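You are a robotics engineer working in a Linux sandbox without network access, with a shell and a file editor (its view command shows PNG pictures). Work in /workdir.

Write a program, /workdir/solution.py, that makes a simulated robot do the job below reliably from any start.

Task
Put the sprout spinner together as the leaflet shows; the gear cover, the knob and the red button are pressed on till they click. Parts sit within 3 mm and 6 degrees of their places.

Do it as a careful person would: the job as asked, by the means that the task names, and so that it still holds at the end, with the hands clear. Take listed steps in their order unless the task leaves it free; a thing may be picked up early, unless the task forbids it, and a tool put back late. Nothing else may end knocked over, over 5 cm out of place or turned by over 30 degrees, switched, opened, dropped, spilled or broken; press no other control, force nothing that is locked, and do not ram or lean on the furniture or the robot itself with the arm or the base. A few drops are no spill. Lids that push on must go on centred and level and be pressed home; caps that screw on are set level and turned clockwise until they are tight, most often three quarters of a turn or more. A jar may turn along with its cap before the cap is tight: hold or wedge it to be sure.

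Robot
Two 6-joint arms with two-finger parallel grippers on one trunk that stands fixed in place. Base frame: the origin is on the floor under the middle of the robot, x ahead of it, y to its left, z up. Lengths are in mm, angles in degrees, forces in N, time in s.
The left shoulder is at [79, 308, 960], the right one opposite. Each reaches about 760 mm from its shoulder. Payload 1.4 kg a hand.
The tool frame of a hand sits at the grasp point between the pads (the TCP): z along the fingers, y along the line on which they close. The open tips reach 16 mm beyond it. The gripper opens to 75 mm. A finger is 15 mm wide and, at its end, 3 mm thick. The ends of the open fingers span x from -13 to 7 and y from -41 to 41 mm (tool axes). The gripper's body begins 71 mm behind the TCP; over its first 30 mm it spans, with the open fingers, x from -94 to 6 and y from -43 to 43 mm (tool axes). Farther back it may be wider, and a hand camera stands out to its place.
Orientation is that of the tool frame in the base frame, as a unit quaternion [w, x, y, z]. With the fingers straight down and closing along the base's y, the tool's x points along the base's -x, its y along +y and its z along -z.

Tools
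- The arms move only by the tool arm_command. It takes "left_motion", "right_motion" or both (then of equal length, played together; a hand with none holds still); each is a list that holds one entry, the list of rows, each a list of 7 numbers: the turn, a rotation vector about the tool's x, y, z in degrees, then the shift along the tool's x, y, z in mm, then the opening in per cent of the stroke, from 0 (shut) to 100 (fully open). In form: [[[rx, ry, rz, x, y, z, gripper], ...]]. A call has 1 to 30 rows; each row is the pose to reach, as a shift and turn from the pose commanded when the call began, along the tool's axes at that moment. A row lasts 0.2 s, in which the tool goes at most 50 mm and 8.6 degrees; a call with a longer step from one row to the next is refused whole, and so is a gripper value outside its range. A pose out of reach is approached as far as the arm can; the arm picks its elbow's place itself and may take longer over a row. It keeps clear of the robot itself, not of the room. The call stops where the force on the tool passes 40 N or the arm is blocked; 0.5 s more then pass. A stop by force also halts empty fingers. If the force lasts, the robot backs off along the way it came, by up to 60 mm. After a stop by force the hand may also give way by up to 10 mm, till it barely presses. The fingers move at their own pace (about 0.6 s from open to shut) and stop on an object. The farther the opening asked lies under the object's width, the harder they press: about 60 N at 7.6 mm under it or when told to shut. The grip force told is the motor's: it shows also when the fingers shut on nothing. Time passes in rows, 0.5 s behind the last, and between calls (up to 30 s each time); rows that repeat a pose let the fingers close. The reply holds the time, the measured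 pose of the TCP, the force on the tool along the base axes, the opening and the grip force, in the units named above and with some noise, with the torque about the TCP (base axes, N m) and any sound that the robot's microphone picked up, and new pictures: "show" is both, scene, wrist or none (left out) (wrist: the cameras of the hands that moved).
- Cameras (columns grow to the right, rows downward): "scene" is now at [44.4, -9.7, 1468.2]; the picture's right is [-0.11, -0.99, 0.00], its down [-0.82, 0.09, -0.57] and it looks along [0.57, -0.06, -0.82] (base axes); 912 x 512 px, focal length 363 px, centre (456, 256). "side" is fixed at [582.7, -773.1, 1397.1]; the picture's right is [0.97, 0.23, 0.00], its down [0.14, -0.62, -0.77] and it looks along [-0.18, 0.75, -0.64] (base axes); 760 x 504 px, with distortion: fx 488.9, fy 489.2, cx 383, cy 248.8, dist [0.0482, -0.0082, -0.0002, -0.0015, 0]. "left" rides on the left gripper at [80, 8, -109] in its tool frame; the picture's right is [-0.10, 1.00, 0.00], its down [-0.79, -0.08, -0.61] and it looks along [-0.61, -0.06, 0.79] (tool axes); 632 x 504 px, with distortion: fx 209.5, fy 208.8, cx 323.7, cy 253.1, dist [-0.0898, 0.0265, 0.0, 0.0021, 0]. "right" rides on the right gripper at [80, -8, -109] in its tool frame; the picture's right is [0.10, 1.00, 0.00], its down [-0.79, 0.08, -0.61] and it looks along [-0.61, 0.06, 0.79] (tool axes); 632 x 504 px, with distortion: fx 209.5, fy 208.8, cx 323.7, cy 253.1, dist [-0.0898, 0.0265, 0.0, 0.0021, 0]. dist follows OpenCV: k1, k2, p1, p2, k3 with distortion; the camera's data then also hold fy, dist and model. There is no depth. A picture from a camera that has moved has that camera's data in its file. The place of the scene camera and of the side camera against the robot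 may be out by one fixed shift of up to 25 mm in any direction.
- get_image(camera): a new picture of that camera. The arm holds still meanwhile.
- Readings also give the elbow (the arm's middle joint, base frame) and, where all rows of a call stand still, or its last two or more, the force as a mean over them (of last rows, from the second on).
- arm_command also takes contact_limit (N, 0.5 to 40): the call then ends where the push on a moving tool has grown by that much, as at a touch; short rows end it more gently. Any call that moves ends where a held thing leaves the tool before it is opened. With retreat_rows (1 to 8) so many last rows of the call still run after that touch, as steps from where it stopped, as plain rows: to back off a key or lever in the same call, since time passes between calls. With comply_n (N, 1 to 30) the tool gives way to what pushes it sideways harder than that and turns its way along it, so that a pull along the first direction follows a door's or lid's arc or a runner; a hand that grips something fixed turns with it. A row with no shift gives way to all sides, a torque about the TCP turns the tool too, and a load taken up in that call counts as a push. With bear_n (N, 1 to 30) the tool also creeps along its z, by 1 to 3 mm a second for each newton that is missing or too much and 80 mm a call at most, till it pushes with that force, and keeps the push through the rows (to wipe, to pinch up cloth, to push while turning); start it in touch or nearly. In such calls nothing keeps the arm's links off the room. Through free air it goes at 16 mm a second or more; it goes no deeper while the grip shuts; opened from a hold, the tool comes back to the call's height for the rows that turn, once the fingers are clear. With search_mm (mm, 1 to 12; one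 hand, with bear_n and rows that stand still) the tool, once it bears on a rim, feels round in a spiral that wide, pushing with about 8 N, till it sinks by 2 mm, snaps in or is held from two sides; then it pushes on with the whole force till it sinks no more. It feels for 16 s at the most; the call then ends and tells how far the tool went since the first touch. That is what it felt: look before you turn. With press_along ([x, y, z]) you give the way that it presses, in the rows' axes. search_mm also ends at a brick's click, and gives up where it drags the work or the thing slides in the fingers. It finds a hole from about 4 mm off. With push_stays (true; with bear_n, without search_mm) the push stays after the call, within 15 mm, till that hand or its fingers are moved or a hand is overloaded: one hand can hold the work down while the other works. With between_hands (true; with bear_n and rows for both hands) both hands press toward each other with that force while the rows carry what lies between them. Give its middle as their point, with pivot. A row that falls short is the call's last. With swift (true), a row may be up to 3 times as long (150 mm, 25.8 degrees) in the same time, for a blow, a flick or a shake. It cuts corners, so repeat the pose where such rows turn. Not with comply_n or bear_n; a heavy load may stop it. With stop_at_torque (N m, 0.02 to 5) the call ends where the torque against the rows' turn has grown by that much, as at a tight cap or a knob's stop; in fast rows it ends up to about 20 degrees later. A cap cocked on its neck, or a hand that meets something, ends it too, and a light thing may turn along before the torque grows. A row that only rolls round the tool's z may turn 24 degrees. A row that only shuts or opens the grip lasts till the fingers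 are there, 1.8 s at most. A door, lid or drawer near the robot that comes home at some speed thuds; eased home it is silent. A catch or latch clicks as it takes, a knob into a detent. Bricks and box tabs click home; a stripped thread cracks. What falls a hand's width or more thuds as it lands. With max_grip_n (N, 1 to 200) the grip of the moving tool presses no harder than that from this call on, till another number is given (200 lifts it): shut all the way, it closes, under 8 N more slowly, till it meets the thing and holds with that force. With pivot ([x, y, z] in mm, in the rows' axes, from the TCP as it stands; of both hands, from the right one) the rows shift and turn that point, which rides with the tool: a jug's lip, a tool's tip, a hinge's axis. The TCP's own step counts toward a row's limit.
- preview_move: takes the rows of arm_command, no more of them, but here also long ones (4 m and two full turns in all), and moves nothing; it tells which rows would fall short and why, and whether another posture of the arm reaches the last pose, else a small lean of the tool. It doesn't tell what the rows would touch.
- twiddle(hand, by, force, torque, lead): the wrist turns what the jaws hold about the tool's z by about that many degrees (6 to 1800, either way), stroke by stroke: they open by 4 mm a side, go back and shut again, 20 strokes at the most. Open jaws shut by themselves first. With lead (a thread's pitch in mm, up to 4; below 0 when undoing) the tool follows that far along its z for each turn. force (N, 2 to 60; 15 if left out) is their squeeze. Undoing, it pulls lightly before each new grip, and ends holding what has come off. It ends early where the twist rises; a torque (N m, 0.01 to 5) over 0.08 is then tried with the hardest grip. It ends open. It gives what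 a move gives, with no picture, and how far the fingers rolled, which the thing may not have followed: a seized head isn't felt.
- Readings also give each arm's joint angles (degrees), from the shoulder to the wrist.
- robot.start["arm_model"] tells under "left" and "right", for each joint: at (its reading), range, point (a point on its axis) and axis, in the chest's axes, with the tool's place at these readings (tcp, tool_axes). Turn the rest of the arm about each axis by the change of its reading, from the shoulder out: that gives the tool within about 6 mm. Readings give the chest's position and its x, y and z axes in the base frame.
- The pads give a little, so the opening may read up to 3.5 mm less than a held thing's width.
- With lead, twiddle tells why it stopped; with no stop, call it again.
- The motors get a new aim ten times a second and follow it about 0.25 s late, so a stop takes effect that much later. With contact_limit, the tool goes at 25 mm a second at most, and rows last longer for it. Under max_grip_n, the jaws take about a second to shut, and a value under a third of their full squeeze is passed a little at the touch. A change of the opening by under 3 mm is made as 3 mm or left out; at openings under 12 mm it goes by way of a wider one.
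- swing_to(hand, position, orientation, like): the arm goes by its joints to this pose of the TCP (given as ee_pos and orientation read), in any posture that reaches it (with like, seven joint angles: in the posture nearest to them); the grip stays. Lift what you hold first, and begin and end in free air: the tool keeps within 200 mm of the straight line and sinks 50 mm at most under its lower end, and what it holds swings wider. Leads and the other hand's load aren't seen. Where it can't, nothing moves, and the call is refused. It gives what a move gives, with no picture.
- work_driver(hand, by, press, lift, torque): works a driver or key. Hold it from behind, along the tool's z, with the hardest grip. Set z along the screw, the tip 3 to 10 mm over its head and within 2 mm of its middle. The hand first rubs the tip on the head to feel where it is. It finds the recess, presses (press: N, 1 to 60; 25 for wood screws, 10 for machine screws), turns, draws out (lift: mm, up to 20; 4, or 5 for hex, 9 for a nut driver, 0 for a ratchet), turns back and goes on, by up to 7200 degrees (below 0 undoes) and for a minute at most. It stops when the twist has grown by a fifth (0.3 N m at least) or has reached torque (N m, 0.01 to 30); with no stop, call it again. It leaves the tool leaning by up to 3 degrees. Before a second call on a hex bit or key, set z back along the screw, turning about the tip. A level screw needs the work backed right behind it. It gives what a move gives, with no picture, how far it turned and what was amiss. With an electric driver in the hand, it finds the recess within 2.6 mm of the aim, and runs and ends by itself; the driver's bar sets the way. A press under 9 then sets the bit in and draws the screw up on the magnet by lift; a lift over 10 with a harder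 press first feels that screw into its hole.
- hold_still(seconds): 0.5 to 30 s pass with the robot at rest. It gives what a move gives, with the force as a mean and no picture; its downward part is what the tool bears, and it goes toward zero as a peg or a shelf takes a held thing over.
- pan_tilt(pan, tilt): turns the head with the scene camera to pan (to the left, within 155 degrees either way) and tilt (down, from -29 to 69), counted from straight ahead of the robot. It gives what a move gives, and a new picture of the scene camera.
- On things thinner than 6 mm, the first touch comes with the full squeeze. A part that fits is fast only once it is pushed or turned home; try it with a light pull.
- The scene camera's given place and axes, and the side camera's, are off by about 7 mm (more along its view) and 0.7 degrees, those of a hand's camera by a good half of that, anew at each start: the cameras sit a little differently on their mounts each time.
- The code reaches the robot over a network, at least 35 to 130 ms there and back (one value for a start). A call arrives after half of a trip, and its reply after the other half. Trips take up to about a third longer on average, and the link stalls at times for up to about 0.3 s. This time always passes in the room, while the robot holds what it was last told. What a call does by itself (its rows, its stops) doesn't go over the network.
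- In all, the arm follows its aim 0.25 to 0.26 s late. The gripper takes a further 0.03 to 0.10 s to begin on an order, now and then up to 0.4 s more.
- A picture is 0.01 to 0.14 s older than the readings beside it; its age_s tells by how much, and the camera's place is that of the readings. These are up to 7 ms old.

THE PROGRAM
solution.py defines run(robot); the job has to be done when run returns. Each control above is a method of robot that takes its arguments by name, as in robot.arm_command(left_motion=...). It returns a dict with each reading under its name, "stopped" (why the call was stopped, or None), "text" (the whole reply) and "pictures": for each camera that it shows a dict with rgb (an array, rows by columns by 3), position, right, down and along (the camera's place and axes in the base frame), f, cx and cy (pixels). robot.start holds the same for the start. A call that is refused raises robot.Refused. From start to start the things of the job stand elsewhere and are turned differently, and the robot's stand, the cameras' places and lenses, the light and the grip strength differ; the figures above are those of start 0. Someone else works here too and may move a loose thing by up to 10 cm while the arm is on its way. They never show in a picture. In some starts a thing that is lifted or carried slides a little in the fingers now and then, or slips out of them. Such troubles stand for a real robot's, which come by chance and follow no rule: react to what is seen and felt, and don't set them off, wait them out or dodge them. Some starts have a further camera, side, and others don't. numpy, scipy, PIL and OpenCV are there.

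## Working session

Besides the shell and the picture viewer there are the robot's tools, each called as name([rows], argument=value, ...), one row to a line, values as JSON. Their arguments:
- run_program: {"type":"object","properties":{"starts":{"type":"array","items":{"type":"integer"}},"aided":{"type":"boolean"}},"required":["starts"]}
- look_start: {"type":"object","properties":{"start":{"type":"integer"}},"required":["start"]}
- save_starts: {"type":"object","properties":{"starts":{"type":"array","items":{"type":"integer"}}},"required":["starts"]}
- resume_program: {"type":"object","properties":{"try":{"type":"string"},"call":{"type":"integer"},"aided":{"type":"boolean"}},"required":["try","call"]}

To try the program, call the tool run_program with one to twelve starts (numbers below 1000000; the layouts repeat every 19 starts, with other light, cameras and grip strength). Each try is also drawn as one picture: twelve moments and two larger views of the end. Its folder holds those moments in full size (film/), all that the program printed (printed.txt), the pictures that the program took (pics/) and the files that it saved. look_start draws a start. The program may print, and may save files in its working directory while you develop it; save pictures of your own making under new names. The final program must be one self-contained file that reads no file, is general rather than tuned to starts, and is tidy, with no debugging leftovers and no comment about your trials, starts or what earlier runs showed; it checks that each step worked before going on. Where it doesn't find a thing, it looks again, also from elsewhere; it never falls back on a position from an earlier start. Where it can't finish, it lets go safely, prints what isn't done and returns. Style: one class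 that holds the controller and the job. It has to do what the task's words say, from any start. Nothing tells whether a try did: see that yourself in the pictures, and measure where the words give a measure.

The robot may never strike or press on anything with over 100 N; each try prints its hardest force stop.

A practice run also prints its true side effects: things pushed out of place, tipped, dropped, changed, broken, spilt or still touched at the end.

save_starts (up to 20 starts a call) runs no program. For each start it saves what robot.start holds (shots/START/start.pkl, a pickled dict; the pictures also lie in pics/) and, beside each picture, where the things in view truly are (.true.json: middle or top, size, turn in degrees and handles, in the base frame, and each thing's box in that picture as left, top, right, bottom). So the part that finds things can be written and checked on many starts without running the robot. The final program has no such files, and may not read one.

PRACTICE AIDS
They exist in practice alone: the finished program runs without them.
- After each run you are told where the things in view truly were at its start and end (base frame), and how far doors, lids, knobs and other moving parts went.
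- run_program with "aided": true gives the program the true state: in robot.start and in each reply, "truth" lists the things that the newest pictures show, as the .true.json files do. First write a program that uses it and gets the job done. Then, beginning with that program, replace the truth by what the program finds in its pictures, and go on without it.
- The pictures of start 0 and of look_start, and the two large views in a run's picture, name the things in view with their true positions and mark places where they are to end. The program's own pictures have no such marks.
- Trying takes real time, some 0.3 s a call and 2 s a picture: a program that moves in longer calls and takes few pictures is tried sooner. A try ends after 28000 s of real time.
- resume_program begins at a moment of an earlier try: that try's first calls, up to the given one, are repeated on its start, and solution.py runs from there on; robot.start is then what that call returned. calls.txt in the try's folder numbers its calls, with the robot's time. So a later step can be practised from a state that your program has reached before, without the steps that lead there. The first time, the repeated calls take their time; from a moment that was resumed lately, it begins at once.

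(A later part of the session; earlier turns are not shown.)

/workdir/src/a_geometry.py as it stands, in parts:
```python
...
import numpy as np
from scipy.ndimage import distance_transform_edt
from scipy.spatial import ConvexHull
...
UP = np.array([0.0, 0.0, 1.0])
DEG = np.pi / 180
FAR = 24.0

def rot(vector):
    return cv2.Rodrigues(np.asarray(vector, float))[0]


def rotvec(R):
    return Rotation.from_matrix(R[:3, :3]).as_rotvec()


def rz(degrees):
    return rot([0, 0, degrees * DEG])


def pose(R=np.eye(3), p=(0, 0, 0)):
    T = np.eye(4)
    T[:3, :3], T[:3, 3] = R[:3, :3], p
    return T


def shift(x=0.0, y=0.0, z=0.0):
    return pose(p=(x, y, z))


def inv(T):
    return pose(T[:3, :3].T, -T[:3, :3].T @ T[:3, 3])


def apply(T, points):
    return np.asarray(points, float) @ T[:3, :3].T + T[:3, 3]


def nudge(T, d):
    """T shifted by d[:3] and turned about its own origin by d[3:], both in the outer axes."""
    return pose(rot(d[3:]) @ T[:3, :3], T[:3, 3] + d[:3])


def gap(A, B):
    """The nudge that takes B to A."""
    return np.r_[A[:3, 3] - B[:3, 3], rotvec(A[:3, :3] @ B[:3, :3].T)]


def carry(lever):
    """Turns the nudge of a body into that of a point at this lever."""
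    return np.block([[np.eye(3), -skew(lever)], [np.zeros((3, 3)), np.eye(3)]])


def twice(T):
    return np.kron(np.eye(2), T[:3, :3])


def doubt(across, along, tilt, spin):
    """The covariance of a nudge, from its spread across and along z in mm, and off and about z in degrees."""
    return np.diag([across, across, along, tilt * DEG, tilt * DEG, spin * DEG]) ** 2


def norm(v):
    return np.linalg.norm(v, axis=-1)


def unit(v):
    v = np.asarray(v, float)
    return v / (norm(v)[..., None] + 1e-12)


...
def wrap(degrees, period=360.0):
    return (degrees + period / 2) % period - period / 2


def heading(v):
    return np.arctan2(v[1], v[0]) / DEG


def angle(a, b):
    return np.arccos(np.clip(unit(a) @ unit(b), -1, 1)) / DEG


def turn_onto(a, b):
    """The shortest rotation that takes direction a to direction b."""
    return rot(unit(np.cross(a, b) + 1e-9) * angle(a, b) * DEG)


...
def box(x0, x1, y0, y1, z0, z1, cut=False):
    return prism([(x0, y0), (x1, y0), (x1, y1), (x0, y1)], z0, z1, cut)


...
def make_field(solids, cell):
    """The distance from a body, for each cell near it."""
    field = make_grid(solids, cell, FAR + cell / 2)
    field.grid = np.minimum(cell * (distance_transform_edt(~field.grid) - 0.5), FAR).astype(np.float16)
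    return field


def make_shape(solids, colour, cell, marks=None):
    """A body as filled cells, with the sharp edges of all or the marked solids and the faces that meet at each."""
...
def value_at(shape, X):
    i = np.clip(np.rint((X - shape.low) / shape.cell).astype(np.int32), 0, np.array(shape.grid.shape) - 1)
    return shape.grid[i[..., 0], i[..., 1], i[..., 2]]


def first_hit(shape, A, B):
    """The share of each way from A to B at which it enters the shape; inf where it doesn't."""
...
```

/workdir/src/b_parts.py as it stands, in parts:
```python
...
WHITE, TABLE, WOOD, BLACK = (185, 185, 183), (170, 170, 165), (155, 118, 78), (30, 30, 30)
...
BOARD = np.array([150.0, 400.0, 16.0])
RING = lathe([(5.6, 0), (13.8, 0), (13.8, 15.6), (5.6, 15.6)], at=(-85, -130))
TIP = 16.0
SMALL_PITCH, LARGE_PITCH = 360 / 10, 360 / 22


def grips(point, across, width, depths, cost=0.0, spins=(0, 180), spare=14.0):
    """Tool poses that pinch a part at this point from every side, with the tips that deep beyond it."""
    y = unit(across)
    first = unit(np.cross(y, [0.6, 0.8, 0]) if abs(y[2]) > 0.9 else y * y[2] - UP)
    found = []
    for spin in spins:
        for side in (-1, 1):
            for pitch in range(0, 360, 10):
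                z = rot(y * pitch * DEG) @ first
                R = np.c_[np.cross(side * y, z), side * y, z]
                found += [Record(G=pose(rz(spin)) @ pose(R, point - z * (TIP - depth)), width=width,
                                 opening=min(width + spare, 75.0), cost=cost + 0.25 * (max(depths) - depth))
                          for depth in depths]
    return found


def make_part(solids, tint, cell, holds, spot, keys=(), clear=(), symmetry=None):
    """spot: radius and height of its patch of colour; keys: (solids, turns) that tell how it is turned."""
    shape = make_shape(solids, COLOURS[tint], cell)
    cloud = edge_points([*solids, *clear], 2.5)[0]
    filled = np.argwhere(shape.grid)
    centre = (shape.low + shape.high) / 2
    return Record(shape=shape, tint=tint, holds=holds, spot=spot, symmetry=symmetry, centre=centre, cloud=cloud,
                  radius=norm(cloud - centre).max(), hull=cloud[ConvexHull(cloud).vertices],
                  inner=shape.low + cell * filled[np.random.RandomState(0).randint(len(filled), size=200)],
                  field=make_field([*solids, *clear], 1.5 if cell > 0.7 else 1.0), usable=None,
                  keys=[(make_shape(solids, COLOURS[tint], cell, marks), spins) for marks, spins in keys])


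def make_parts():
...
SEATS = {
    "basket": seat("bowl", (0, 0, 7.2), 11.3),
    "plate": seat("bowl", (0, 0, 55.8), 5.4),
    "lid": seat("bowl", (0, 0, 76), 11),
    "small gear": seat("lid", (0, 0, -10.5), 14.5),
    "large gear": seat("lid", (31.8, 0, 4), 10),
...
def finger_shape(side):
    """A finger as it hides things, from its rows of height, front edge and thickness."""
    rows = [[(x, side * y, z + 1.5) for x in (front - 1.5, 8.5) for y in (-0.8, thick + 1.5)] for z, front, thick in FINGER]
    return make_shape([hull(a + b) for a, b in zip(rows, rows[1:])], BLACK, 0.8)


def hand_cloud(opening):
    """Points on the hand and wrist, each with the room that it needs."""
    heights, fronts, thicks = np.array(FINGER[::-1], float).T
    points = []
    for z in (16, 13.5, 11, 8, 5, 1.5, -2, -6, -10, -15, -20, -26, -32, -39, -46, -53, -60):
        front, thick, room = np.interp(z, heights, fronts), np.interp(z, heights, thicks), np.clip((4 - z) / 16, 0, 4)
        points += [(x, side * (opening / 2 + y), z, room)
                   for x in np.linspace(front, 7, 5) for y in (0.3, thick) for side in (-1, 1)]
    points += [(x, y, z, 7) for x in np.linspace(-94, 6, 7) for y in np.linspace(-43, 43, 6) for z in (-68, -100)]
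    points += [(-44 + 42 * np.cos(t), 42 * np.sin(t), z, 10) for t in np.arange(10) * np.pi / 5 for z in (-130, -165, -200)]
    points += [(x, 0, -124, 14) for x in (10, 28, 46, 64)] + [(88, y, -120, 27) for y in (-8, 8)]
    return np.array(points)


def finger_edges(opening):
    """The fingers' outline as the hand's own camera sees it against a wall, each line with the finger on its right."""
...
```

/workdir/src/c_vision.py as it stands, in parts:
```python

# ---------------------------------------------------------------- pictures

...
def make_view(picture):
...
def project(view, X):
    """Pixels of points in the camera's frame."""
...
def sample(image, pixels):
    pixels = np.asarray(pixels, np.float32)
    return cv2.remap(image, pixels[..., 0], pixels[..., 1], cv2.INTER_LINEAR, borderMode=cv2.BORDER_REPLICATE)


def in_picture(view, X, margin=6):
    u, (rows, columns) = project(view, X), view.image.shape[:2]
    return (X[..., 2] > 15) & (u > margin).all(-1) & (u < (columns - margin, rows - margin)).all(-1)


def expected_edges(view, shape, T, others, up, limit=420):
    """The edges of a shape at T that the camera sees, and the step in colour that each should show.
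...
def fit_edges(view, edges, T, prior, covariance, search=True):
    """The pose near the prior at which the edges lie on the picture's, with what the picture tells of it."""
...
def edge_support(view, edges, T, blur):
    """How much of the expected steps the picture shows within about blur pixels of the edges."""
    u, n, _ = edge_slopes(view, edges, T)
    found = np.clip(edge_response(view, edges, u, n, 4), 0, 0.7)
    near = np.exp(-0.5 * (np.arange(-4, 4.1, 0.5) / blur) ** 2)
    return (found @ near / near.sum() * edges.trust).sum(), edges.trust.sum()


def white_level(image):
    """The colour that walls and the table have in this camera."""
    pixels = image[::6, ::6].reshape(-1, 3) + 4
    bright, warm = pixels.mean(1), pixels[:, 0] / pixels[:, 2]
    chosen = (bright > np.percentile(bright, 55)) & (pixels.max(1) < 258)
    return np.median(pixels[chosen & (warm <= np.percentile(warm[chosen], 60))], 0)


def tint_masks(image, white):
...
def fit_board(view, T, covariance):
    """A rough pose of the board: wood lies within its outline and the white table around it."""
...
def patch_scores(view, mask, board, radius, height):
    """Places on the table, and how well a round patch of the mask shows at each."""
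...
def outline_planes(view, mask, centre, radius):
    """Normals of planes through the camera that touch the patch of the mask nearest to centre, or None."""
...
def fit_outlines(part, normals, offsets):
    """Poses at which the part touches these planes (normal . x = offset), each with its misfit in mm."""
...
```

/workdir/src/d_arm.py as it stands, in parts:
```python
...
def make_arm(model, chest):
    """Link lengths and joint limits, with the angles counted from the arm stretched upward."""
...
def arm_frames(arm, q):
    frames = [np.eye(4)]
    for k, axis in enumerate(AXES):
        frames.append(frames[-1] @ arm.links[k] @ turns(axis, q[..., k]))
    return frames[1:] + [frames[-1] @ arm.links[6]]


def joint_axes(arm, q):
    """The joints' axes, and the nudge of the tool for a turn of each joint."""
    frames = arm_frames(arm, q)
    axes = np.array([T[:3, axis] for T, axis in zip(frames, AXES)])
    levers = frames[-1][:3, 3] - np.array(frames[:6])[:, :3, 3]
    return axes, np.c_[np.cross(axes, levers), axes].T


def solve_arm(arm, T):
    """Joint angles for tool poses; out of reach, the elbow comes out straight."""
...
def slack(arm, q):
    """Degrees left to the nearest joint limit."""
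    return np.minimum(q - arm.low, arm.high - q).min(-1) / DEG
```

```bash
cd /workdir; python3 - <<'EOF'
s=open('src/a_geometry.py').read()
s=s.replace("import distance_transform_edt","import grey_erosion")
s=s.replace('''    field.grid = np.minimum(cell * (distance_transform_edt(~field.grid) - 0.5), FAR).astype(np.float16)
''','''    squares, steps = np.where(field.grid, np.float32(0), np.float32(1e4)), np.arange(-int(FAR / cell), int(FAR / cell) + 1)
    for shape in ((-1, 1, 1), (1, -1, 1), (1, 1, -1)):
        squares = grey_erosion(squares, structure=-steps.reshape(shape) ** 2, mode="nearest")
    field.grid = np.minimum(cell * (np.sqrt(squares) - 0.5), 2 * FAR).astype(np.float16)
''')
s=s.replace("FAR = 24.0","FAR = 28.0")
open('src/a_geometry.py','w').write(s)
s=open('src/b_parts.py').read()
s=s.replace('''                found += [Record(G=pose(rz(spin)) @ pose(R, point - z * (TIP - depth)), width=width,
                                 opening=min(width + spare, 75.0), cost=cost + 0.25 * (max(depths) - depth))
                          for depth in depths]''','''                found += [(pose(rz(spin)) @ pose(R, point - z * (TIP - depth)), width, min(width + spare, 75.0),
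                           cost + 0.25 * (max(depths) - depth)) for depth in depths]''')
s=s.replace("holds=holds, spot","holds=np.array(holds, HOLD), spot")
s=s.replace("TIP = 16.0\n","TIP = 16.0\nHOLD = [(\"tool\", float, (4, 4)), (\"width\", float), (\"opening\", float), (\"cost\", float)]\n")
s=s.replace("1.5 if cell > 0.7 else 1.0), usable=None,","1.5 if cell > 0.55 else 1.0),")
s=s.replace("(88, y, -120, 27)","(88, y, -120, 25)")
open('src/b_parts.py','w').write(s)
EOF
cat >> src/d_arm.py <<'EOF'


def tool_poses(arm, q):
    return arm_frames(arm, np.asarray(q))[-1]


def aimed(p, yaw, pitch):
    """The tool at p with the fingers pitched from straight down toward the heading yaw."""
    return pose(rz(yaw) @ rot([0, (180 - pitch) * DEG, 0]), p)


def raised(T, height):
    T = np.array(T)
    T[..., 2, 3] += height
    return T


def paced(arm, path, pace):
    """A path of joint angles in rows of at most pace mm, eased at both ends."""
    T = tool_poses(arm, path)
    turned = np.arccos(np.clip(((T[1:, :3, :3] * T[:-1, :3, :3]).sum((1, 2)) - 1) / 2, -1, 1)) / DEG
    effort = np.r_[0, np.cumsum(np.maximum(norm(np.diff(T[:, :3, 3], axis=0)) / pace, turned / min(7, pace / 2)) + 1e-9)]
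    rows = int(effort[-1]) + 3
    speed = np.minimum(np.minimum(np.arange(rows), np.arange(rows)[::-1]) / 3 + 1 / 3, 1)
    return np.stack([np.interp(np.cumsum(speed) / speed.sum() * effort[-1], effort, joint) for joint in np.transpose(path)], 1)
EOF
cat > src/e_belief.py <<'EOF'


# ---------------------------------------------------------------- the job

SIDES = {"left": 1, "right": -1}
STIFFNESS = np.array([80.0, 80, 80, 10, 10, 10]) * 1000
PLAY = 0.1 * DEG
VIEWS = ("last view", "older view", "oldest view")


class Mishap(Exception):
    """A step did not work out; the job goes on with a fresh look."""


class Assembler:
    """Keeps track of arms, cameras and parts in one Kalman filter, and builds the spinner with it."""

    def __init__(self, robot):
        self.robot, self.reply, self.parts = robot, robot.start, make_parts()
        self.board = make_shape([box(-BOARD[0], BOARD[0], -BOARD[1], BOARD[1], -BOARD[2], 0)], WOOD, 2.0)
        self.ring, self.ring_field = make_shape([RING], WOOD, 0.5), make_field([RING], 1.5)
        self.fingers = {sign: finger_shape(sign) for sign in (-1, 1)}
        self.palm = make_shape([box(-95, 10, -45, 45, -200, -60)], BLACK, 2.5)
        self.nodes, self.known, self.placed, self.white, self.views, self.arms = {}, set(), [], {}, [], {}
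        self.P = np.zeros((6 * 23, 6 * 23))
        for side in SIDES:
            arm = self.arms[side] = make_arm(robot.start["arm_model"][side], robot.start["chest position"])
            arm.q = arm.aim = solve_arm(arm, self.told_pose(side))
            arm.lag, arm.held, arm.opening = np.zeros(6), None, 75.0
            arm.width = robot.start[side + "_gripper_width"]
            self.add(side + " base", None, np.eye(4), np.zeros((6, 6)))
            lever = carry(-arm.links[0][:3, 3])
            self.loosen(side + " base", lever @ np.diag([9, 4, 3, 0.3 * DEG, 0.7 * DEG, 0.3 * DEG]) ** 2 @ lever.T)
            self.add(side + " offsets", None, np.zeros(6), np.diag([0.8, 0.8, 0.8, 3, 3, 3]) ** 2 * DEG ** 2)
            self.add(side + " play", None, np.zeros(6), PLAY ** 2 * np.eye(6))
            mount = inv(self.told_pose(side)) @ make_view(robot.start["pictures"][side]).told
            self.add(side + " camera", side, mount, twice(mount) @ doubt(2, 8, 0.45, 0.45) @ twice(mount).T)
        self.add("scene camera", None, make_view(robot.start["pictures"]["scene"]).told, doubt(16, 16, 0.8, 0.8))

    # ------------------------------------------------------------ the filter: a tree of frames with their errors

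    def add(self, name, parent, value, covariance):
        """Starts a frame (or six joint angles) anew, with an error of its own."""
        slot = self.nodes[name].slot if name in self.nodes else slice(6 * len(self.nodes), 6 * len(self.nodes) + 6)
        self.nodes[name] = Record(slot=slot, parent=parent, value=value)
        self.P[slot] = self.P[:, slot] = 0
        self.P[slot, slot] = covariance

    def loosen(self, name, covariance):
        slot = self.nodes[name].slot
        self.P[slot, slot] += covariance

    def locate(self, name):
        """A frame's pose in the room, and how it depends on all errors."""
        if name is None:
            return np.eye(4), np.zeros((6, len(self.P)))
        if name in self.arms:
            q = self.arms[name].q + self.joint_errors(name)
            parent, local, own = name + " base", tool_poses(self.arms[name], q), joint_axes(self.arms[name], q)[1]
            slots = [self.nodes[name + " offsets"].slot, self.nodes[name + " play"].slot]
        else:
            node = self.nodes[name]
            parent, local, own, slots = node.parent, node.value, np.eye(6), [node.slot]
        above, J = self.locate(parent)
        J = carry(above[:3, :3] @ local[:3, 3]) @ J
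        for slot in slots:
            J[:, slot] += twice(above) @ own
        return above @ local, J

    def relative(self, name, frame):
        (A, Ja), (B, Jb) = self.locate(name), self.locate(frame)
        return inv(B) @ A, twice(B).T @ (Ja - carry(A[:3, 3] - B[:3, 3]) @ Jb)

    def at(self, name, frame=None):
        return self.relative(name, frame)[0]

    def attach(self, name, parent, like=None):
        """Makes a frame ride on another one from now on, where it (or the frame like) is."""
        T, J = self.relative(like or name, parent)
        if name not in self.nodes:
            self.add(name, parent, T, 0)
        change = np.eye(len(self.P))
        change[self.nodes[name].slot] = J
        self.P = change @ self.P @ change.T
        self.nodes[name] = Record(slot=self.nodes[name].slot, parent=parent, value=T)

    def absorb(self, J, told, pull):
        """Takes in a measurement of J @ errors, given by its information matrix and vector."""
        gain = self.P @ J.T @ np.linalg.inv(np.eye(6) + told @ J @ self.P @ J.T)
        self.P = self.P - gain @ told @ J @ self.P
        self.P, step = (self.P + self.P.T) / 2, gain @ pull
        for name, node in self.nodes.items():
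            value = node.value + step[node.slot] if node.value.ndim == 1 else nudge(node.value, step[node.slot])
            self.nodes[name] = Record(slot=node.slot, parent=node.parent, value=value)

    def assume(self, name, frame, T, covariance):
        now, J = self.relative(name, frame)
        told = np.linalg.inv(covariance)
        self.absorb(J, told, told @ gap(T, now))

    def joint_errors(self, side):
        return self.nodes[side + " offsets"].value + self.nodes[side + " play"].value

    def joints(self, side, T):
        """The readings at which the tool truly is at T."""
        return solve_arm(self.arms[side], inv(self.nodes[side + " base"].value) @ T) - self.joint_errors(side)

    def tools(self, side, q):
        return self.nodes[side + " base"].value @ tool_poses(self.arms[side], q + self.joint_errors(side))
EOF
cat > src/f_motion.py <<'EOF'

    # ------------------------------------------------------------ moving

    def told_pose(self, side):
        w, x, y, z = self.reply[side + "_orientation"]
        return pose(Rotation.from_quat([x, y, z, w]).as_matrix(), self.reply[side + "_ee_pos"])

    def read(self, reply):
        self.reply = reply
        for side, arm in self.arms.items():
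            q, play = solve_arm(arm, self.told_pose(side)), self.nodes[side + " play"]
            kept = np.exp(-np.maximum(abs(q - arm.q) / DEG - 0.1, 0) / 20)
            self.P[play.slot] *= kept[:, None]
            self.P[:, play.slot] *= kept
            self.loosen(side + " play", np.diag(1 - kept ** 2) * PLAY ** 2)
            self.loosen(side + " offsets", np.diag(1 - kept ** 2) * (PLAY / 3) ** 2)
            play.value = play.value * kept
            arm.q, arm.width, arm.force = q, reply[side + "_gripper_width"], np.array(reply[side + "_wrist_force"])

    def play(self, side, aims, **options):
        """Sends rows of aims for the joints; a stop is a mishap."""
        arm, self.sounds = self.arms[side], ""
        for first in range(0, len(aims), 30):
            some = aims[first:first + 30]
            rows = [[*rotvec(T) / DEG, *T[:3, 3], arm.opening / 0.75]
                    for T in inv(tool_poses(arm, arm.aim)) @ tool_poses(arm, some)]
            last = options if first + 30 >= len(aims) else {}
            self.read(self.robot.arm_command(**{side + "_motion": [np.round(rows, 4).tolist()]}, **last))
            arm.aim, self.sounds = some[-1], self.sounds + self.reply["text"]
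            if self.reply["stopped"] or "out of reach" in self.reply["text"]:
                arm.aim = arm.q
                raise Mishap(f"the {side} arm was stopped: {self.reply['stopped'] or 'out of reach'}")

    def line(self, side, start, goal):
        """Joint readings along the straight way between two tool poses."""
        way = gap(goal, start)
        return self.joints(side, np.array([nudge(start, way * share) for share in np.linspace(0, 1, 12)]))

    def within_limits(self, side, q):
        arm = self.arms[side]
        return np.clip(q, arm.low - 1.5 * DEG, arm.high + 1.5 * DEG)

    def glide(self, side, way, pace, **options):
        """Shifts the aim straight along a short way, so that joints that need not move stay as they are."""
        arm, start = self.arms[side], self.tools(side, self.arms[side].aim - self.arms[side].lag)
        path = self.within_limits(side, self.line(side, start, nudge(start, np.r_[way, 0, 0, 0])) + arm.lag)
        rows = paced(arm, path, pace)
        self.play(side, np.vstack([rows, rows[-1]]), **options)

    def grip(self, side, opening, **options):
        arm = self.arms[side]
        arm.opening = opening
        self.play(side, np.array([arm.aim] * 4), **options)

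    def route(self, side, goal):
        """Legs of joint readings that lead up, over whatever stands in the way, and down to the goal."""
        arm, best = self.arms[side], None
        start = self.tools(side, arm.aim - arm.lag)
        for height in min(start[2, 3], goal[2, 3]) + np.arange(0, 300, 15):
            up, down = (self.within_limits(side, self.line(side, T, raised(T, max(height - T[2, 3], 0)))) for T in (start, goal))
            over = np.linspace(up[-1], down[-1], 30)
            room = self.room(side, self.tools(side, over), max(arm.width, arm.opening)).min()
            if best is None or room > best[0] + 1:
                best = room, [leg for leg in (up, over, down[::-1]) if abs(leg[-1] - leg[0]).max() > 1e-4]
            if room > 13:
                break
        if best[0] < 3:
            raise Mishap(f"no free way for the {side} hand")
        return best[1]

    def travel(self, side, goal, **options):
        arm = self.arms[side]
        rows = [arm.aim[None]]
        for leg in self.route(side, goal):
            upright = norm(np.diff(tool_poses(arm, leg[[0, -1]])[:, :2, 3], axis=0)) < 3
            rows.append(paced(arm, self.within_limits(side, leg + arm.lag), 15 if upright else 25 if arm.held else 35))
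        self.play(side, np.vstack([*rows, rows[-1][-1], rows[-1][-1]]), **options)
        if abs(arm.aim - arm.q).max() > 2.5 * DEG:
            arm.aim = arm.q + np.clip(arm.aim - arm.q, -1.5 * DEG, 1.5 * DEG)

    def park(self, side, **options):
        goal = aimed((400, 370 * SIDES[side], 1120), 10 * SIDES[side], 62)
        if options or norm(gap(goal, self.at(side))[:3]) > 40:
            self.travel(side, goal, **options)

    def miss(self, side, goal, point):
        """How far a point that rides with the tool is beside its goal, with a share for the tool's turn."""
        now = self.at(side)
        return max(norm((apply(goal, point) - apply(now, point))[:2]), norm(gap(goal, now)[3:]) / DEG / 2.5)

    def settle(self, side, goal, point, tolerance):
        """Brings the tool exactly to the goal: the sticky joints always come from the same side, and their lag is learnt."""
        arm, target = self.arms[side], self.joints(side, goal)
        away = self.joints(side, raised(goal, 8)) - target
        away += np.array([0.6, 0, np.copysign(0.6, away[2]), 0, -1.0, 1.5]) * DEG
        shares = np.array([0.5, 1, 1, 0.7, 0.4, 0.2, 0.08, 0, 0])[:, None]
        for attempt in range(6):
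            aim = target + arm.lag
            aims = aim + shares * away
            aims[0] = (arm.aim + aims[1]) / 2
            self.play(side, self.within_limits(side, aims))
            arm.lag = np.clip(arm.lag + (target - arm.q) * (0.6 if attempt else 0.9), -4 * DEG, 4 * DEG)
            if self.miss(side, goal, point) < tolerance * (1 + attempt / 5):
                break
        arm.lag = arm.aim - arm.q

    def push(self, side, force):
        """Presses straight down on what the hand already touches, and eases off again."""
        arm, rest = self.arms[side], self.arms[side].aim
        extra = joint_axes(arm, arm.q)[1].T @ np.r_[-force * UP, 0, 0, 0] / STIFFNESS
        self.play(side, rest + np.r_[np.linspace(0.1, 1, 10), 1, 1][:, None] * extra)
        heard, pressed = self.sounds, arm.force
        self.play(side, rest + np.r_[np.linspace(0.8, 0, 5), 0][:, None] * extra)
        return heard + self.sounds, pressed
EOF
cat > src/g_seeing.py <<'EOF'

    # ------------------------------------------------------------ seeing

    def shoot(self, camera):
        """A view from the last reply's picture, or a new one; its camera's pose stays in the filter for a while."""
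        if camera not in (self.reply.get("pictures") or {}):
            self.read(self.robot.get_image(camera=camera))
        view = make_view(self.reply["pictures"].pop(camera))
        view.tints = tint_masks(view.image, self.white.setdefault(camera, white_level(view.image)))
        view.frame = self.views.pop(0).frame if len(self.views) == len(VIEWS) else VIEWS[len(self.views)]
        view.side, view.hand = camera, []
        self.attach(view.frame, None, like=camera + " camera")
        if camera in self.arms:
            tool, width = self.at(camera, camera + " camera"), self.arms[camera].width
            view.hand = [(self.fingers[s], tool @ shift(y=s * width / 2)) for s in (-1, 1)] + [(self.palm, tool)]
        self.views.append(view)
        return view

    def around(self, view, name):
        """What else may stand before or behind a thing in a view."""
        others = [(self.parts[other].shape, self.at(other, view.frame)) for other in sorted(self.known - {name})]
        board = self.at("board", view.frame)
        return view.hand + others + [(self.ring, board)] + [(self.board, board)] * (name != "board")

    def match(self, view, name, extra=0.0):
        """Fits a thing's edges to a view from where it is believed to be; None where too little of it shows."""
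        shape = self.board if name == "board" else self.parts[name].shape
        prior, J = self.relative(name, view.frame)
        others, up, T = self.around(view, name), self.at(view.frame)[2, :3], prior
        distance, radius = norm(apply(prior, (shape.low + shape.high) / 2)), norm(shape.high - shape.low) / 3
        pixel, sight = distance / view.focal[0], twice(turn_onto(UP, prior[:3, 3]))
        tilt = 0.1 + 0.3 * pixel / radius / DEG
        floor = sight @ doubt(0.08 + 0.15 * pixel, 0.2 + 0.3 * pixel * distance / radius, tilt, tilt) @ sight.T
        spread = J @ self.P @ J.T + floor
        for search in (True, False):
            edges = expected_edges(view, shape, T, others, up)
            if edges.trust.sum() < 12 or edges.shown < 0.2:
                return None
            fit = fit_edges(view, edges, T, prior, spread + extra, search)
            T = fit.T
        soften = np.linalg.inv(np.eye(6) + fit.told @ floor)
        fit.told, fit.pull, fit.J = soften @ fit.told, soften @ (fit.pull + fit.told @ gap(T, prior)), J
        fit.surprise = gap(T, prior) @ np.linalg.solve(spread, gap(T, prior))
        fit.cover = self.coverage(view, name, T, others)
        fit.good = fit.quality > 0.11 and fit.cover > 0.6
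        return fit

    def coverage(self, view, name, T, others):
        """The share of a part's unhidden bulk at T that shows the part's colour."""
        if name == "board" or self.parts[name].tint == "white":
            return 1.0
        X = apply(T, self.parts[name].inner)
        X = X[in_picture(view, X)]
        for shape, at in others:
            Y = apply(inv(at), X - 3 * unit(X))
            X = X[np.isinf(first_hit(shape, Y, np.broadcast_to(inv(at)[:3, 3], Y.shape)))]
        mask = view.tints[self.parts[name].tint].astype(np.float32)
        return sample(mask, project(view, X)[None]).mean() if len(X) > 8 else 1.0

    def track(self, view, name, slip=None):
        """Updates the belief from a view. slip is how far the thing may have moved unnoticed, in the room's axes."""
        fit = self.match(view, name)
        if slip is not None:
            camera = twice(self.at(view.frame))
            wide = self.match(view, name, camera.T @ slip @ camera)
            if wide and wide.good and wide.surprise > 16 and (not fit or wide.quality > 1.12 * fit.quality or fit.surprise > 16):
                parent = twice(self.at(self.nodes[name].parent))
                self.loosen(name, parent.T @ slip @ parent)
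                fit, wide.surprise = wide, 0
        if fit and fit.good and fit.surprise < 30:
            self.absorb(fit.J, fit.told, fit.pull)
            return fit
        return None

    def look(self, side, but=()):
        """A hand's picture, in which the board and the nearest large parts tell where that hand truly is."""
        view = self.shoot(side)
        large = [name for name in self.known if name not in but and name != self.arms[side].held
                 and self.parts[name].radius > 45 and self.nodes[name].parent == "board"]
        for name in ["board"] + sorted(large, key=lambda name: norm(self.at(name, view.frame)[:3, 3]))[:2]:
            self.track(view, name)
        return view

    def calibrate_mount(self, side):
        """Finds where the camera sits on its hand from the outline of the fingers."""
        view = self.shoot(side)
        prior, J = self.relative(side, side + " camera")
        fit = fit_edges(view, finger_edges(self.arms[side].width), prior, prior, J @ self.P @ J.T)
        soften = np.linalg.inv(np.eye(6) + fit.told @ doubt(0.15, 0.4, 0.15, 0.1))
        if fit.quality > 0.4:
            self.absorb(J, soften @ fit.told, soften @ (fit.pull + fit.told @ gap(fit.T, prior)))
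        return fit

    def find_board(self, view):
        prior, J = self.relative("board", view.frame)
        rough = fit_board(view, prior, J @ self.P @ J.T + doubt(3, 3, 0.3, 0.3))
        belief = self.P.copy(), dict(self.nodes)
        self.assume("board", view.frame, rough, doubt(5, 8, 1.2, 0.8))
        fit = self.track(view, "board")
        if not fit or fit.quality < 0.2:
            self.P, self.nodes = belief
            return False
        return True

    def free_mask(self, view, name):
        """The pixels of a part's colour that no other known thing accounts for."""
        mask = view.tints[self.parts[name].tint].astype(np.uint8)
        for other in self.known - {name}:
            X = apply(self.at(other, view.frame), self.parts[other].hull)
            if self.parts[other].tint == self.parts[name].tint and (X[:, 2] > 15).all():
                outline = cv2.convexHull(project(view, X).astype(np.int32))
                cv2.polylines(cv2.fillConvexPoly(mask, outline, 0), [outline], True, 0, 3)
        if self.parts[name].tint == "grey" and view.hand:
            mask &= view.image.mean(2) > 0.1 * self.white[view.side].mean()
        return mask

    def spot(self, view, name, tried=()):
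        """The likeliest place of a part on the table, in the board's frame, leaving out the places tried."""
        part = self.parts[name]
        places, score = patch_scores(view, self.free_mask(view, name), self.at("board", view.frame), *part.spot)
        for place in tried:
            score[norm(places[..., :2] - place[:2]) < part.spot[0] + 20] = -1
        return places.reshape(-1, 3)[score.argmax()] if score.max() > 0.12 else None

    def viewpoint(self, side, point, size, swing, slant):
        """A free tool pose from which the camera sees a point well, about swing degrees off the arm's own heading."""
        radial, options = heading(point - self.arms[side].links[0][:3, 3]), []
        for turn in (-30, -15, 0, 15, 30):
            for pitch in range(0, 66, 8):
                for ahead in (25 + size, 50 + size, 85 + size, 140 + size):
                    T = aimed(point, radial + swing + turn, pitch) @ shift(-0.2 * size, 0, -ahead)
                    options.append(((turn / 15) ** 2 + ((pitch + 24 - slant) / 10) ** 2 + (ahead - size) / 15, T))
        costs, poses = map(np.array, zip(*options))
        order = np.argsort(costs)
        poses = poses[order][slack(self.arms[side], self.joints(side, poses[order])) > 3]
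        for T in poses[self.room(side, poses, 75) > 14]:
            eye = apply(T, self.nodes[side + " camera"].value[:3, 3])
            line = point + np.outer(np.arange(size + 10, 150, 3), unit(eye - point))
            if self.distances(line, near=point).min() > min(size, 8):
                return T
        if not len(poses):
            raise Mishap("a place is out of sight")
        return poses[self.room(side, poses, 75).argmax()]

    def turn_right(self, views, name):
        """Tells from teeth, squares, ears or holes how a part is turned about its own axis."""
        for shape, spins in self.parts[name].keys:
            sums = np.zeros((len(spins), 2))
            for view in views:
                T, others, up = self.at(name, view.frame), self.around(view, name), self.at(view.frame)[2, :3]
                blur = 1.6 if self.parts[name].tint == "white" else 0.7
                for k, spin in enumerate(spins):
                    edges = expected_edges(view, shape, T @ pose(rz(spin)), others, up, limit=160)
                    if len(edges.P):
                        sums[k] += edge_support(view, edges, T @ pose(rz(spin)), blur)
            scores = sums[:, 0] / (sums[:, 1] + 0.3 * sums[:, 1].mean() + 1)
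            self.spin_scores = scores
            node = self.nodes[name]
            node.value = node.value @ pose(rz(spins[scores.argmax()]))
            if len(spins) != len(self.parts[name].keys[-1][1]) or len(self.parts[name].keys) == 1:
                self.refit(views, name, node.value, doubt(1, 1, 2, 2))

    def refit(self, views, name, T, covariance):
        """Fits a part to some views from a guess in the board's frame; gives the mean quality."""
        self.P, self.nodes = self.belief[0].copy(), dict(self.belief[1])
        self.add(name, "board", T, covariance)
        self.rest(name, 0.0)
        fits = [self.track(view, name) for view in views]
        return sum(fit.quality * min(fit.cover / 0.85, 1) for fit in fits if fit) / len(views)

    def rest(self, name, trust=1.0):
        """A part that stands about upright on the board or the table does so exactly."""
        T = self.at(name, "board")
        level = 0.0 if T[2, 3] > -BOARD[2] / 2 else -BOARD[2]
        if trust and angle(T[:3, 2], UP) < 5 and abs(T[2, 3] - level) < 4:
            flat = pose(turn_onto(T[:3, 2], UP) @ T[:3, :3], (*T[:2, 3], level))
            self.assume(name, "board", flat, doubt(1e3, 0.3, 0.2, 1e3))

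    def guesses(self, views, name, place):
        """Poses that a part near this place may have, from the outline of its colour."""
        part = self.parts[name]
        if part.tint == "white":
            return [shift(*place)]
        normals, offsets = [-0.3 * UP[None]], [[0.0]]
        for view in views:
            camera = self.at(view.frame, "board")
            planes = outline_planes(view, self.free_mask(view, name), apply(inv(camera), place + part.spot[1] * UP), part.radius)
            if planes is None:
                return []
            normals.append(planes @ camera[:3, :3].T)
            offsets.append(normals[-1] @ camera[:3, 3])
        found = fit_outlines(part, np.vstack(normals[1:]), np.concatenate(offsets[1:]))
        self.hull_found = found
        return [T for misfit, T in found if misfit < 1.25 * found[0][0] + 0.15]

    def identify(self, views, name, place):
        """Settles a part's pose from views of a place; False where it isn't there."""
        self.belief, part, trials = (self.P.copy(), dict(self.nodes)), self.parts[name], []
        for T in self.guesses(views, name, place):
            if part.tint == "white":
                self.add(name, "board", T, doubt(5, 1, 0.5, 1))
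                self.turn_right(views, name)
                T = self.nodes[name].value
            quality = self.refit(views, name, T, doubt(2.5, 2.5, 5, 5) if part.tint != "white" else doubt(4, 1, 0.5, 3))
            T = self.nodes[name].value
            trials.append((quality * (1.25 if T[2, 2] > 0.98 else 1), quality, T))
        self.trials = trials
        _, quality, T = max(trials, key=lambda trial: trial[0], default=(0, 0, None))
        if quality < 0.08:
            self.P, self.nodes = self.belief
            return False
        self.add(name, "board", T, 0)
        if part.tint != "white":
            self.turn_right(views, name)
        self.refit(views, name, self.nodes[name].value, doubt(1.5, 1.5, 3, 2))
        self.rest(name)
        self.known.add(name)
        return True
EOF
cat > src/h_planning.py <<'EOF'

    # ------------------------------------------------------------ planning

    def distances(self, X, without=(), near=None):
        """How far points in the room are from the table, the leaflet behind it and all known things."""
        Y = apply(inv(self.at("board")), X)
        beyond = np.maximum(abs(Y[..., :2]) - BOARD[:2], 0)
        room = np.where(beyond.any(-1), np.hypot(norm(beyond), np.maximum(Y[..., 2], 0)), Y[..., 2])
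        room = np.minimum.reduce([room, Y[..., 2] + BOARD[2], 240 + np.maximum(Y[..., 2], 0) / 4 - Y[..., 0], 590 - abs(Y[..., 1])])
        bodies = [(self.parts[name].field, self.at(name)) for name in self.known if name not in without]
        for field, T in bodies + [(self.ring_field, self.at("board"))]:
            middle = apply(T, (field.low + field.high) / 2)
            if near is None or norm((middle - near)[:2]) > 20:
                close = (abs(X - middle) < abs(T[:3, :3]) @ (field.high - field.low) / 2).all(-1)
                room[close] = np.minimum(room[close], value_at(field, apply(inv(T), X[close])))
        return room

    def room(self, side, poses, opening, without=()):
        """The least clearance of the hand, and of what it holds, at each tool pose."""
        cloud, held = hand_cloud(opening), self.arms[side].held
        if held:
            load = apply(self.at(held, side), self.parts[held].cloud)
            cloud = np.vstack([cloud, np.c_[load, np.zeros(len(load))]])
        least = [np.zeros(0)]
        for first in range(0, len(poses), 100):
            T = poses[first:first + 100]
            X = cloud[:, :3] @ T[:, :3, :3].transpose(0, 2, 1) + T[:, None, :3, 3]
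            least.append((self.distances(X, (held, *without)) - cloud[:, 3]).min(1))
        return np.concatenate(least)

    def holds(self, name):
        """The grips on a part in which the hand stays clear of the part itself."""
        part = self.parts[name]
        if not hasattr(part, "sifted"):
            part.sifted, keep = True, np.ones(len(part.holds), bool)
            for k, hold in enumerate(part.holds):
                if k == 0 or hold["opening"] != part.holds[k - 1]["opening"]:
                    cloud = hand_cloud(hold["opening"])
                keep[k] = (value_at(part.field, apply(hold["tool"], cloud[:, :3])) - cloud[:, 3]).min() > 1.5
            part.holds = part.holds[keep]
        return part.holds

    def reach_cost(self, side, poses):
        """The cost of tool poses by the arm's ease and the tool's slant; inf where it can't go straight down to them."""
        left = np.minimum(*(slack(self.arms[side], self.joints(side, raised(poses, h))) for h in (0, 40)))
        slant = np.arccos(np.clip(-poses[..., 2, 2], -1, 1)) / DEG
        return np.where(left > 1, (np.maximum(14 - left, 0) / 7) ** 2 + ((slant - 15) / 20) ** 2, np.inf)

    def room_cost(self, side, poses, opening, name):
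        """The cost of tool poses by how narrow they are; inf where the hand would touch something on its way down."""
        low, high = (self.room(side, raised(poses, h), opening, (name,)) for h in (0, 14))
        return np.where((low > 0.8) & (high > 3), (np.maximum(2.5 - low, 0) / 1.5) ** 2 + (np.maximum(9 - high, 0) / 4) ** 2, np.inf)

    def plan(self, name, goals, sides=SIDES):
        """The cheapest way to take a part as it lies and set it at one of the goals, (pose in the room, cost)."""
        holds, T, best = self.holds(name), self.at(name), None
        poses, costs = map(np.array, zip(*goals))
        for side in sides:
            take = holds["cost"] + self.reach_cost(side, T @ holds["tool"])
            for opening in set(holds["opening"]):
                some = np.isfinite(take) & (holds["opening"] == opening)
                take[some] += self.room_cost(side, T @ holds["tool"][some], opening, name)
            fit = np.nonzero(np.isfinite(take))[0]
            ends = poses @ holds["tool"][fit, None]
            total = take[fit, None] + costs + self.reach_cost(side, ends)
            order = np.argsort(total, axis=None)[:min(np.isfinite(total).sum(), 1500)]
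            for first in range(0, len(order), 60):
                rows, columns = np.unravel_index(order[first:first + 60], total.shape)
                if best and total[rows[0], columns[0]] > best.cost:
                    break
                for width in set(holds["width"][fit[rows]]):
                    i, j = (index[holds["width"][fit[rows]] == width] for index in (rows, columns))
                    cost = total[i, j] + self.room_cost(side, ends[i, j], width + 8, name)
                    k = cost.argmin()
                    if cost[k] < (best.cost if best else np.inf):
                        best = Record(cost=cost[k], side=side, hold=holds[fit[i[k]]], goal=poses[j[k]])
        return best

    def seats(self, name):
        """The poses in the room at which a part sits right, each with a cost for differing from the leaflet."""
        place = SEATS[name]
        T = self.at(place.on) @ place.T
        if name == "plate":
            spins = [(spin, 4.0 * (spin % 90 > 0)) for spin in range(0, 360, 15)]
        elif name == "lid":
            spins = [(0, 0.0), (180, 0.0)]
        elif name == "small gear":
            T[:2, 3] = self.at("plate")[:2, 3]
            spins = [(heading(self.at("plate", "lid")[:, 0]) + spin, 0.0) for spin in range(0, 360, 90)]
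        elif name == "large gear":
            meshing = LARGE_PITCH * (np.arange(22) - heading(self.at("small gear", "lid")[:, 0]) / SMALL_PITCH)
            spins = [(spin, (wrap(spin, 90) / 4) ** 2) for spin in meshing]
        elif name == "crank":
            square = heading(self.at("large gear", "lid")[:, 0])
            spins = [(spin, abs(wrap(square + spin - 180)) / 4) for spin in range(0, 360, 90)]
        else:
            spins = [(spin, 0.0) for spin in range(0, 360, 360 if self.parts[name].symmetry else 15)]
        return [(T @ pose(rz(spin)), cost) for spin, cost in spins]
EOF
export OMP_NUM_THREADS=1; cat > core.py <<'EOF'
import glob
_src=''.join(open(_f).read() for _f in sorted(glob.glob('/workdir/src/*.py')))
import linecache; linecache.cache['all.py']=(len(_src),None,_src.splitlines(True),'all.py')
exec(compile(_src,'all.py','exec'))
np.set_printoptions(suppress=True,linewidth=200,precision=2)
EOF
python3 -c "
from core import *; import time,resource
t=time.time(); P=make_parts(); print(time.time()-t, resource.getrusage(0).ru_maxrss/1e3)"; cat v/layouts.txt | sed -n 150,280p | grep -v door | cut -c1-110 | sed 's/\.0//g'
```

```text
3.412893533706665 187.62
    checked napkin [620, -492, 761] None None None
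--- 11 ['scene', 'right', 'left', 'side'] [273.8, 446.2, 1025.1] [331, -216.4, 992.1] [-7.3, 55.1] 400.6 209
    spinner bowl [624, 20, 799] [194, 150, 87] -90 [756, 843]
    spinner basket [602, 205, 783] [124, 126, 54] 10 [756, 810]
    drive plate [527, 386, 765] [126, 126, 19] -49 [756, 775]
    spinner lid [629, -215, 763] [192, 150, 15] -90 [756, 771]
    small gear [459, -20, 766] [24, 23, 21] -116 [756, 777]
    large gear [508, -182, 771] [47, 48, 30] -134 [756, 786]
    spinner crank [477, -243, 767] [66, 24, 23] -5 [756, 779]
    gear cover [467, 86, 763] [80, 58, 15] -18 [756, 771]
    crank knob [461, -414, 753] [23, 23, 26] -58 [740, 766]
    brake button [657, 331, 763] [20, 20, 15] 45 [756, 771]
    spinner board [574, 20, 755] [800, 300, 31] -90 [740, 771]
--- 12 ['scene', 'right', 'left', 'side'] [302.5, 390.2, 988.8] [292.2, -265.3, 993.6] [-1, 55.7] 323.1 209.
    spinner bowl [549, -76, 799] [194, 150, 87] 19 [756, 843]
    spinner basket [594, 110, 783] [124, 126, 54] -90 [756, 810]
    drive plate [474, 341, 761] [126, 126, 19] 146 [734, 788]
    spinner lid [579, -315, 763] [192, 150, 15] -90 [756, 771]
    small gear [391, -205, 766] [24, 23, 21] 78 [756, 777]
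    large gear [439, -280, 771] [47, 48, 30] -90 [756, 786]
    spinner crank [528, -470, 767] [66, 24, 23] 65 [756, 779]
    gear cover [406, 91, 763] [80, 58, 15] -17 [756, 771]
    crank knob [447, -513, 753] [23, 23, 26] 2 [740, 766]
    brake button [612, 205, 763] [20, 20, 15] -121 [756, 771]
    spinner board [524, -80, 755] [800, 300, 31] -90 [740, 771]
--- 13 ['scene', 'right', 'left', 'side'] [288.7, 426.6, 990.3] [232.7, -500.1, 991.7] [-4.5, 49.5] 341.1 209.
    spinner bowl [624, 20, 799] [194, 150, 87] -90 [756, 843]
    spinner basket [644, 210, 783] [124, 126, 54] -90 [756, 810]
    drive plate [531, 406, 765] [126, 126, 19] -7 [756, 775]
    spinner lid [629, -215, 763] [192, 150, 15] -90 [756, 771]
    small gear [439, -398, 750] [24, 23, 21] -149 [740, 761]
    large gear [457, -185, 771] [47, 48, 30] 19 [756, 786]
    spinner crank [472, -272, 767] [66, 24, 23] 25 [756, 779]
    gear cover [478, -36, 763] [80, 58, 15] -14 [756, 771]
    crank knob [531, -347, 769] [23, 23, 26] 51 [756, 782]
    brake button [695, 308, 763] [20, 20, 15] 82 [756, 771]
--- 14 ['scene', 'right', 'left', 'side'] [306.3, 131.8, 992.4] [254.2, -474.9, 990.9] [12.3, 63.6] 322.2 209.
    spinner bowl [521, 64, 799] [194, 150, 87] -90 [756, 843]
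    spinner basket [542, 254, 783] [124, 126, 54] -90 [756, 810]
    drive plate [394, 424, 765] [126, 126, 19] -7 [756, 775]
    spinner lid [525, -171, 763] [192, 150, 15] -90 [756, 771]
    small gear [333, -186, 766] [24, 23, 21] 136 [756, 777]
    large gear [512, -322, 771] [47, 48, 30] 87 [756, 786]
    spinner crank [417, -214, 767] [66, 24, 23] -96 [756, 779]
    gear cover [378, 221, 763] [80, 58, 15] -50 [756, 771]
    crank knob [425, -291, 769] [23, 23, 26] 3 [756, 782]
    brake button [557, 344, 763] [20, 20, 15] -47 [756, 771]
    spinner board [471, 64, 755] [800, 300, 31] -90 [740, 771]
    checked napkin [520, -442, 761] None None None
--- 15 ['scene', 'right', 'left', 'side'] [262.1, 460.2, 991.3] [252.5, -98.5, 1019.1] [8.1, 59.8] 332.8 209.5
    spinner bowl [524, 20, 799] [194, 150, 87] -90 [756, 843]
    spinner basket [544, 210, 783] [124, 126, 54] -90 [756, 810]
    drive plate [470, 435, 762] [126, 126, 19] 97 [737, 787]
    spinner lid [521, -273, 763] [192, 150, 15] 99 [756, 771]
    small gear [352, 136, 766] [24, 23, 21] -46 [756, 777]
    large gear [383, -439, 755] [47, 48, 30] -94 [740, 770]
    spinner crank [389, -271, 767] [66, 24, 23] -90 [756, 779]
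    gear cover [379, 33, 763] [80, 58, 15] -142 [756, 771]
    crank knob [365, -359, 769] [23, 23, 26] 134 [756, 782]
    brake button [362, 330, 763] [20, 20, 15] 55 [756, 771]
    spinner board [474, 20, 755] [800, 300, 31] -90 [740, 771]
--- 16 ['scene', 'right', 'left', 'side'] [261.4, 69.9, 992.9] [316.9, -234.4, 992.6] [-5.9, 59.3] 352.2 209.5
    spinner bowl [524, -30, 799] [194, 150, 87] -90 [756, 843]
    spinner basket [544, 160, 783] [124, 126, 54] -90 [756, 810]
    drive plate [473, 376, 764] [126, 126, 19] 138 [731, 796]
    spinner lid [527, -317, 763] [192, 150, 15] 87 [756, 771]
    small gear [574, -169, 766] [24, 23, 21] 81 [756, 777]
    large gear [377, -419, 771] [47, 48, 30] -61 [756, 786]
    spinner crank [417, -325, 767] [66, 24, 23] -96 [756, 779]
    gear cover [354, 48, 763] [80, 58, 15] -151 [756, 771]
    crank knob [373, -286, 769] [23, 23, 26] 82 [756, 782]
    brake button [450, 257, 763] [20, 20, 15] 22 [756, 771]
    spinner board [474, -30, 755] [800, 300, 31] -90 [740, 771]
    checked napkin [520, -542, 761] None None None
--- 17 ['scene', 'right', 'left', 'side'] [278.2, 444.8, 991.5] [245.2, -481.6, 990.9] [2.6, 51.7] 306.6 209.5
    spinner bowl [624, 20, 799] [194, 150, 87] -90 [756, 843]
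    spinner basket [644, 210, 783] [124, 126, 54] -90 [756, 810]
    drive plate [494, 429, 763] [126, 126, 19] -178 [738, 789]
    spinner lid [629, -215, 763] [192, 150, 15] -90 [756, 771]
    small gear [484, -78, 766] [24, 23, 21] 155 [756, 777]
    large gear [484, -230, 771] [47, 48, 30] 9 [756, 786]
    spinner crank [516, -411, 749] [66, 24, 23] -11 [732, 767]
    gear cover [474, 128, 763] [80, 58, 15] -145 [756, 771]
    crank knob [521, -314, 769] [23, 23, 26] 9 [756, 782]
    brake button [658, 378, 763] [20, 20, 15] -22 [756, 771]
    checked napkin [620, -492, 761] None None None
--- 18 ['scene', 'right', 'left', 'side'] [260.4, 466.7, 991.9] [252.9, -101, 1019] [7.8, 57.8] 339.7 209.
    spinner bowl [526, 49, 799] [194, 150, 87] -90 [756, 843]
    spinner basket [545, 240, 783] [124, 126, 54] -90 [756, 810]
    drive plate [447, 443, 765] [126, 126, 19] 10 [756, 775]
    spinner lid [532, -186, 763] [192, 150, 15] -90 [756, 771]
    small gear [329, 172, 766] [24, 23, 21] -21 [756, 777]
    large gear [363, -192, 771] [47, 48, 30] 179 [756, 786]
    spinner crank [502, -321, 767] [66, 24, 23] 177 [756, 779]
    gear cover [379, 258, 763] [80, 58, 15] 19 [756, 771]
    crank knob [389, -367, 751] [23, 23, 26] -177 [733, 769]
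    brake button [452, 336, 763] [20, 20, 15] 97 [756, 771]
    spinner board [476, 49, 755] [800, 300, 31] -90 [740, 771]
```

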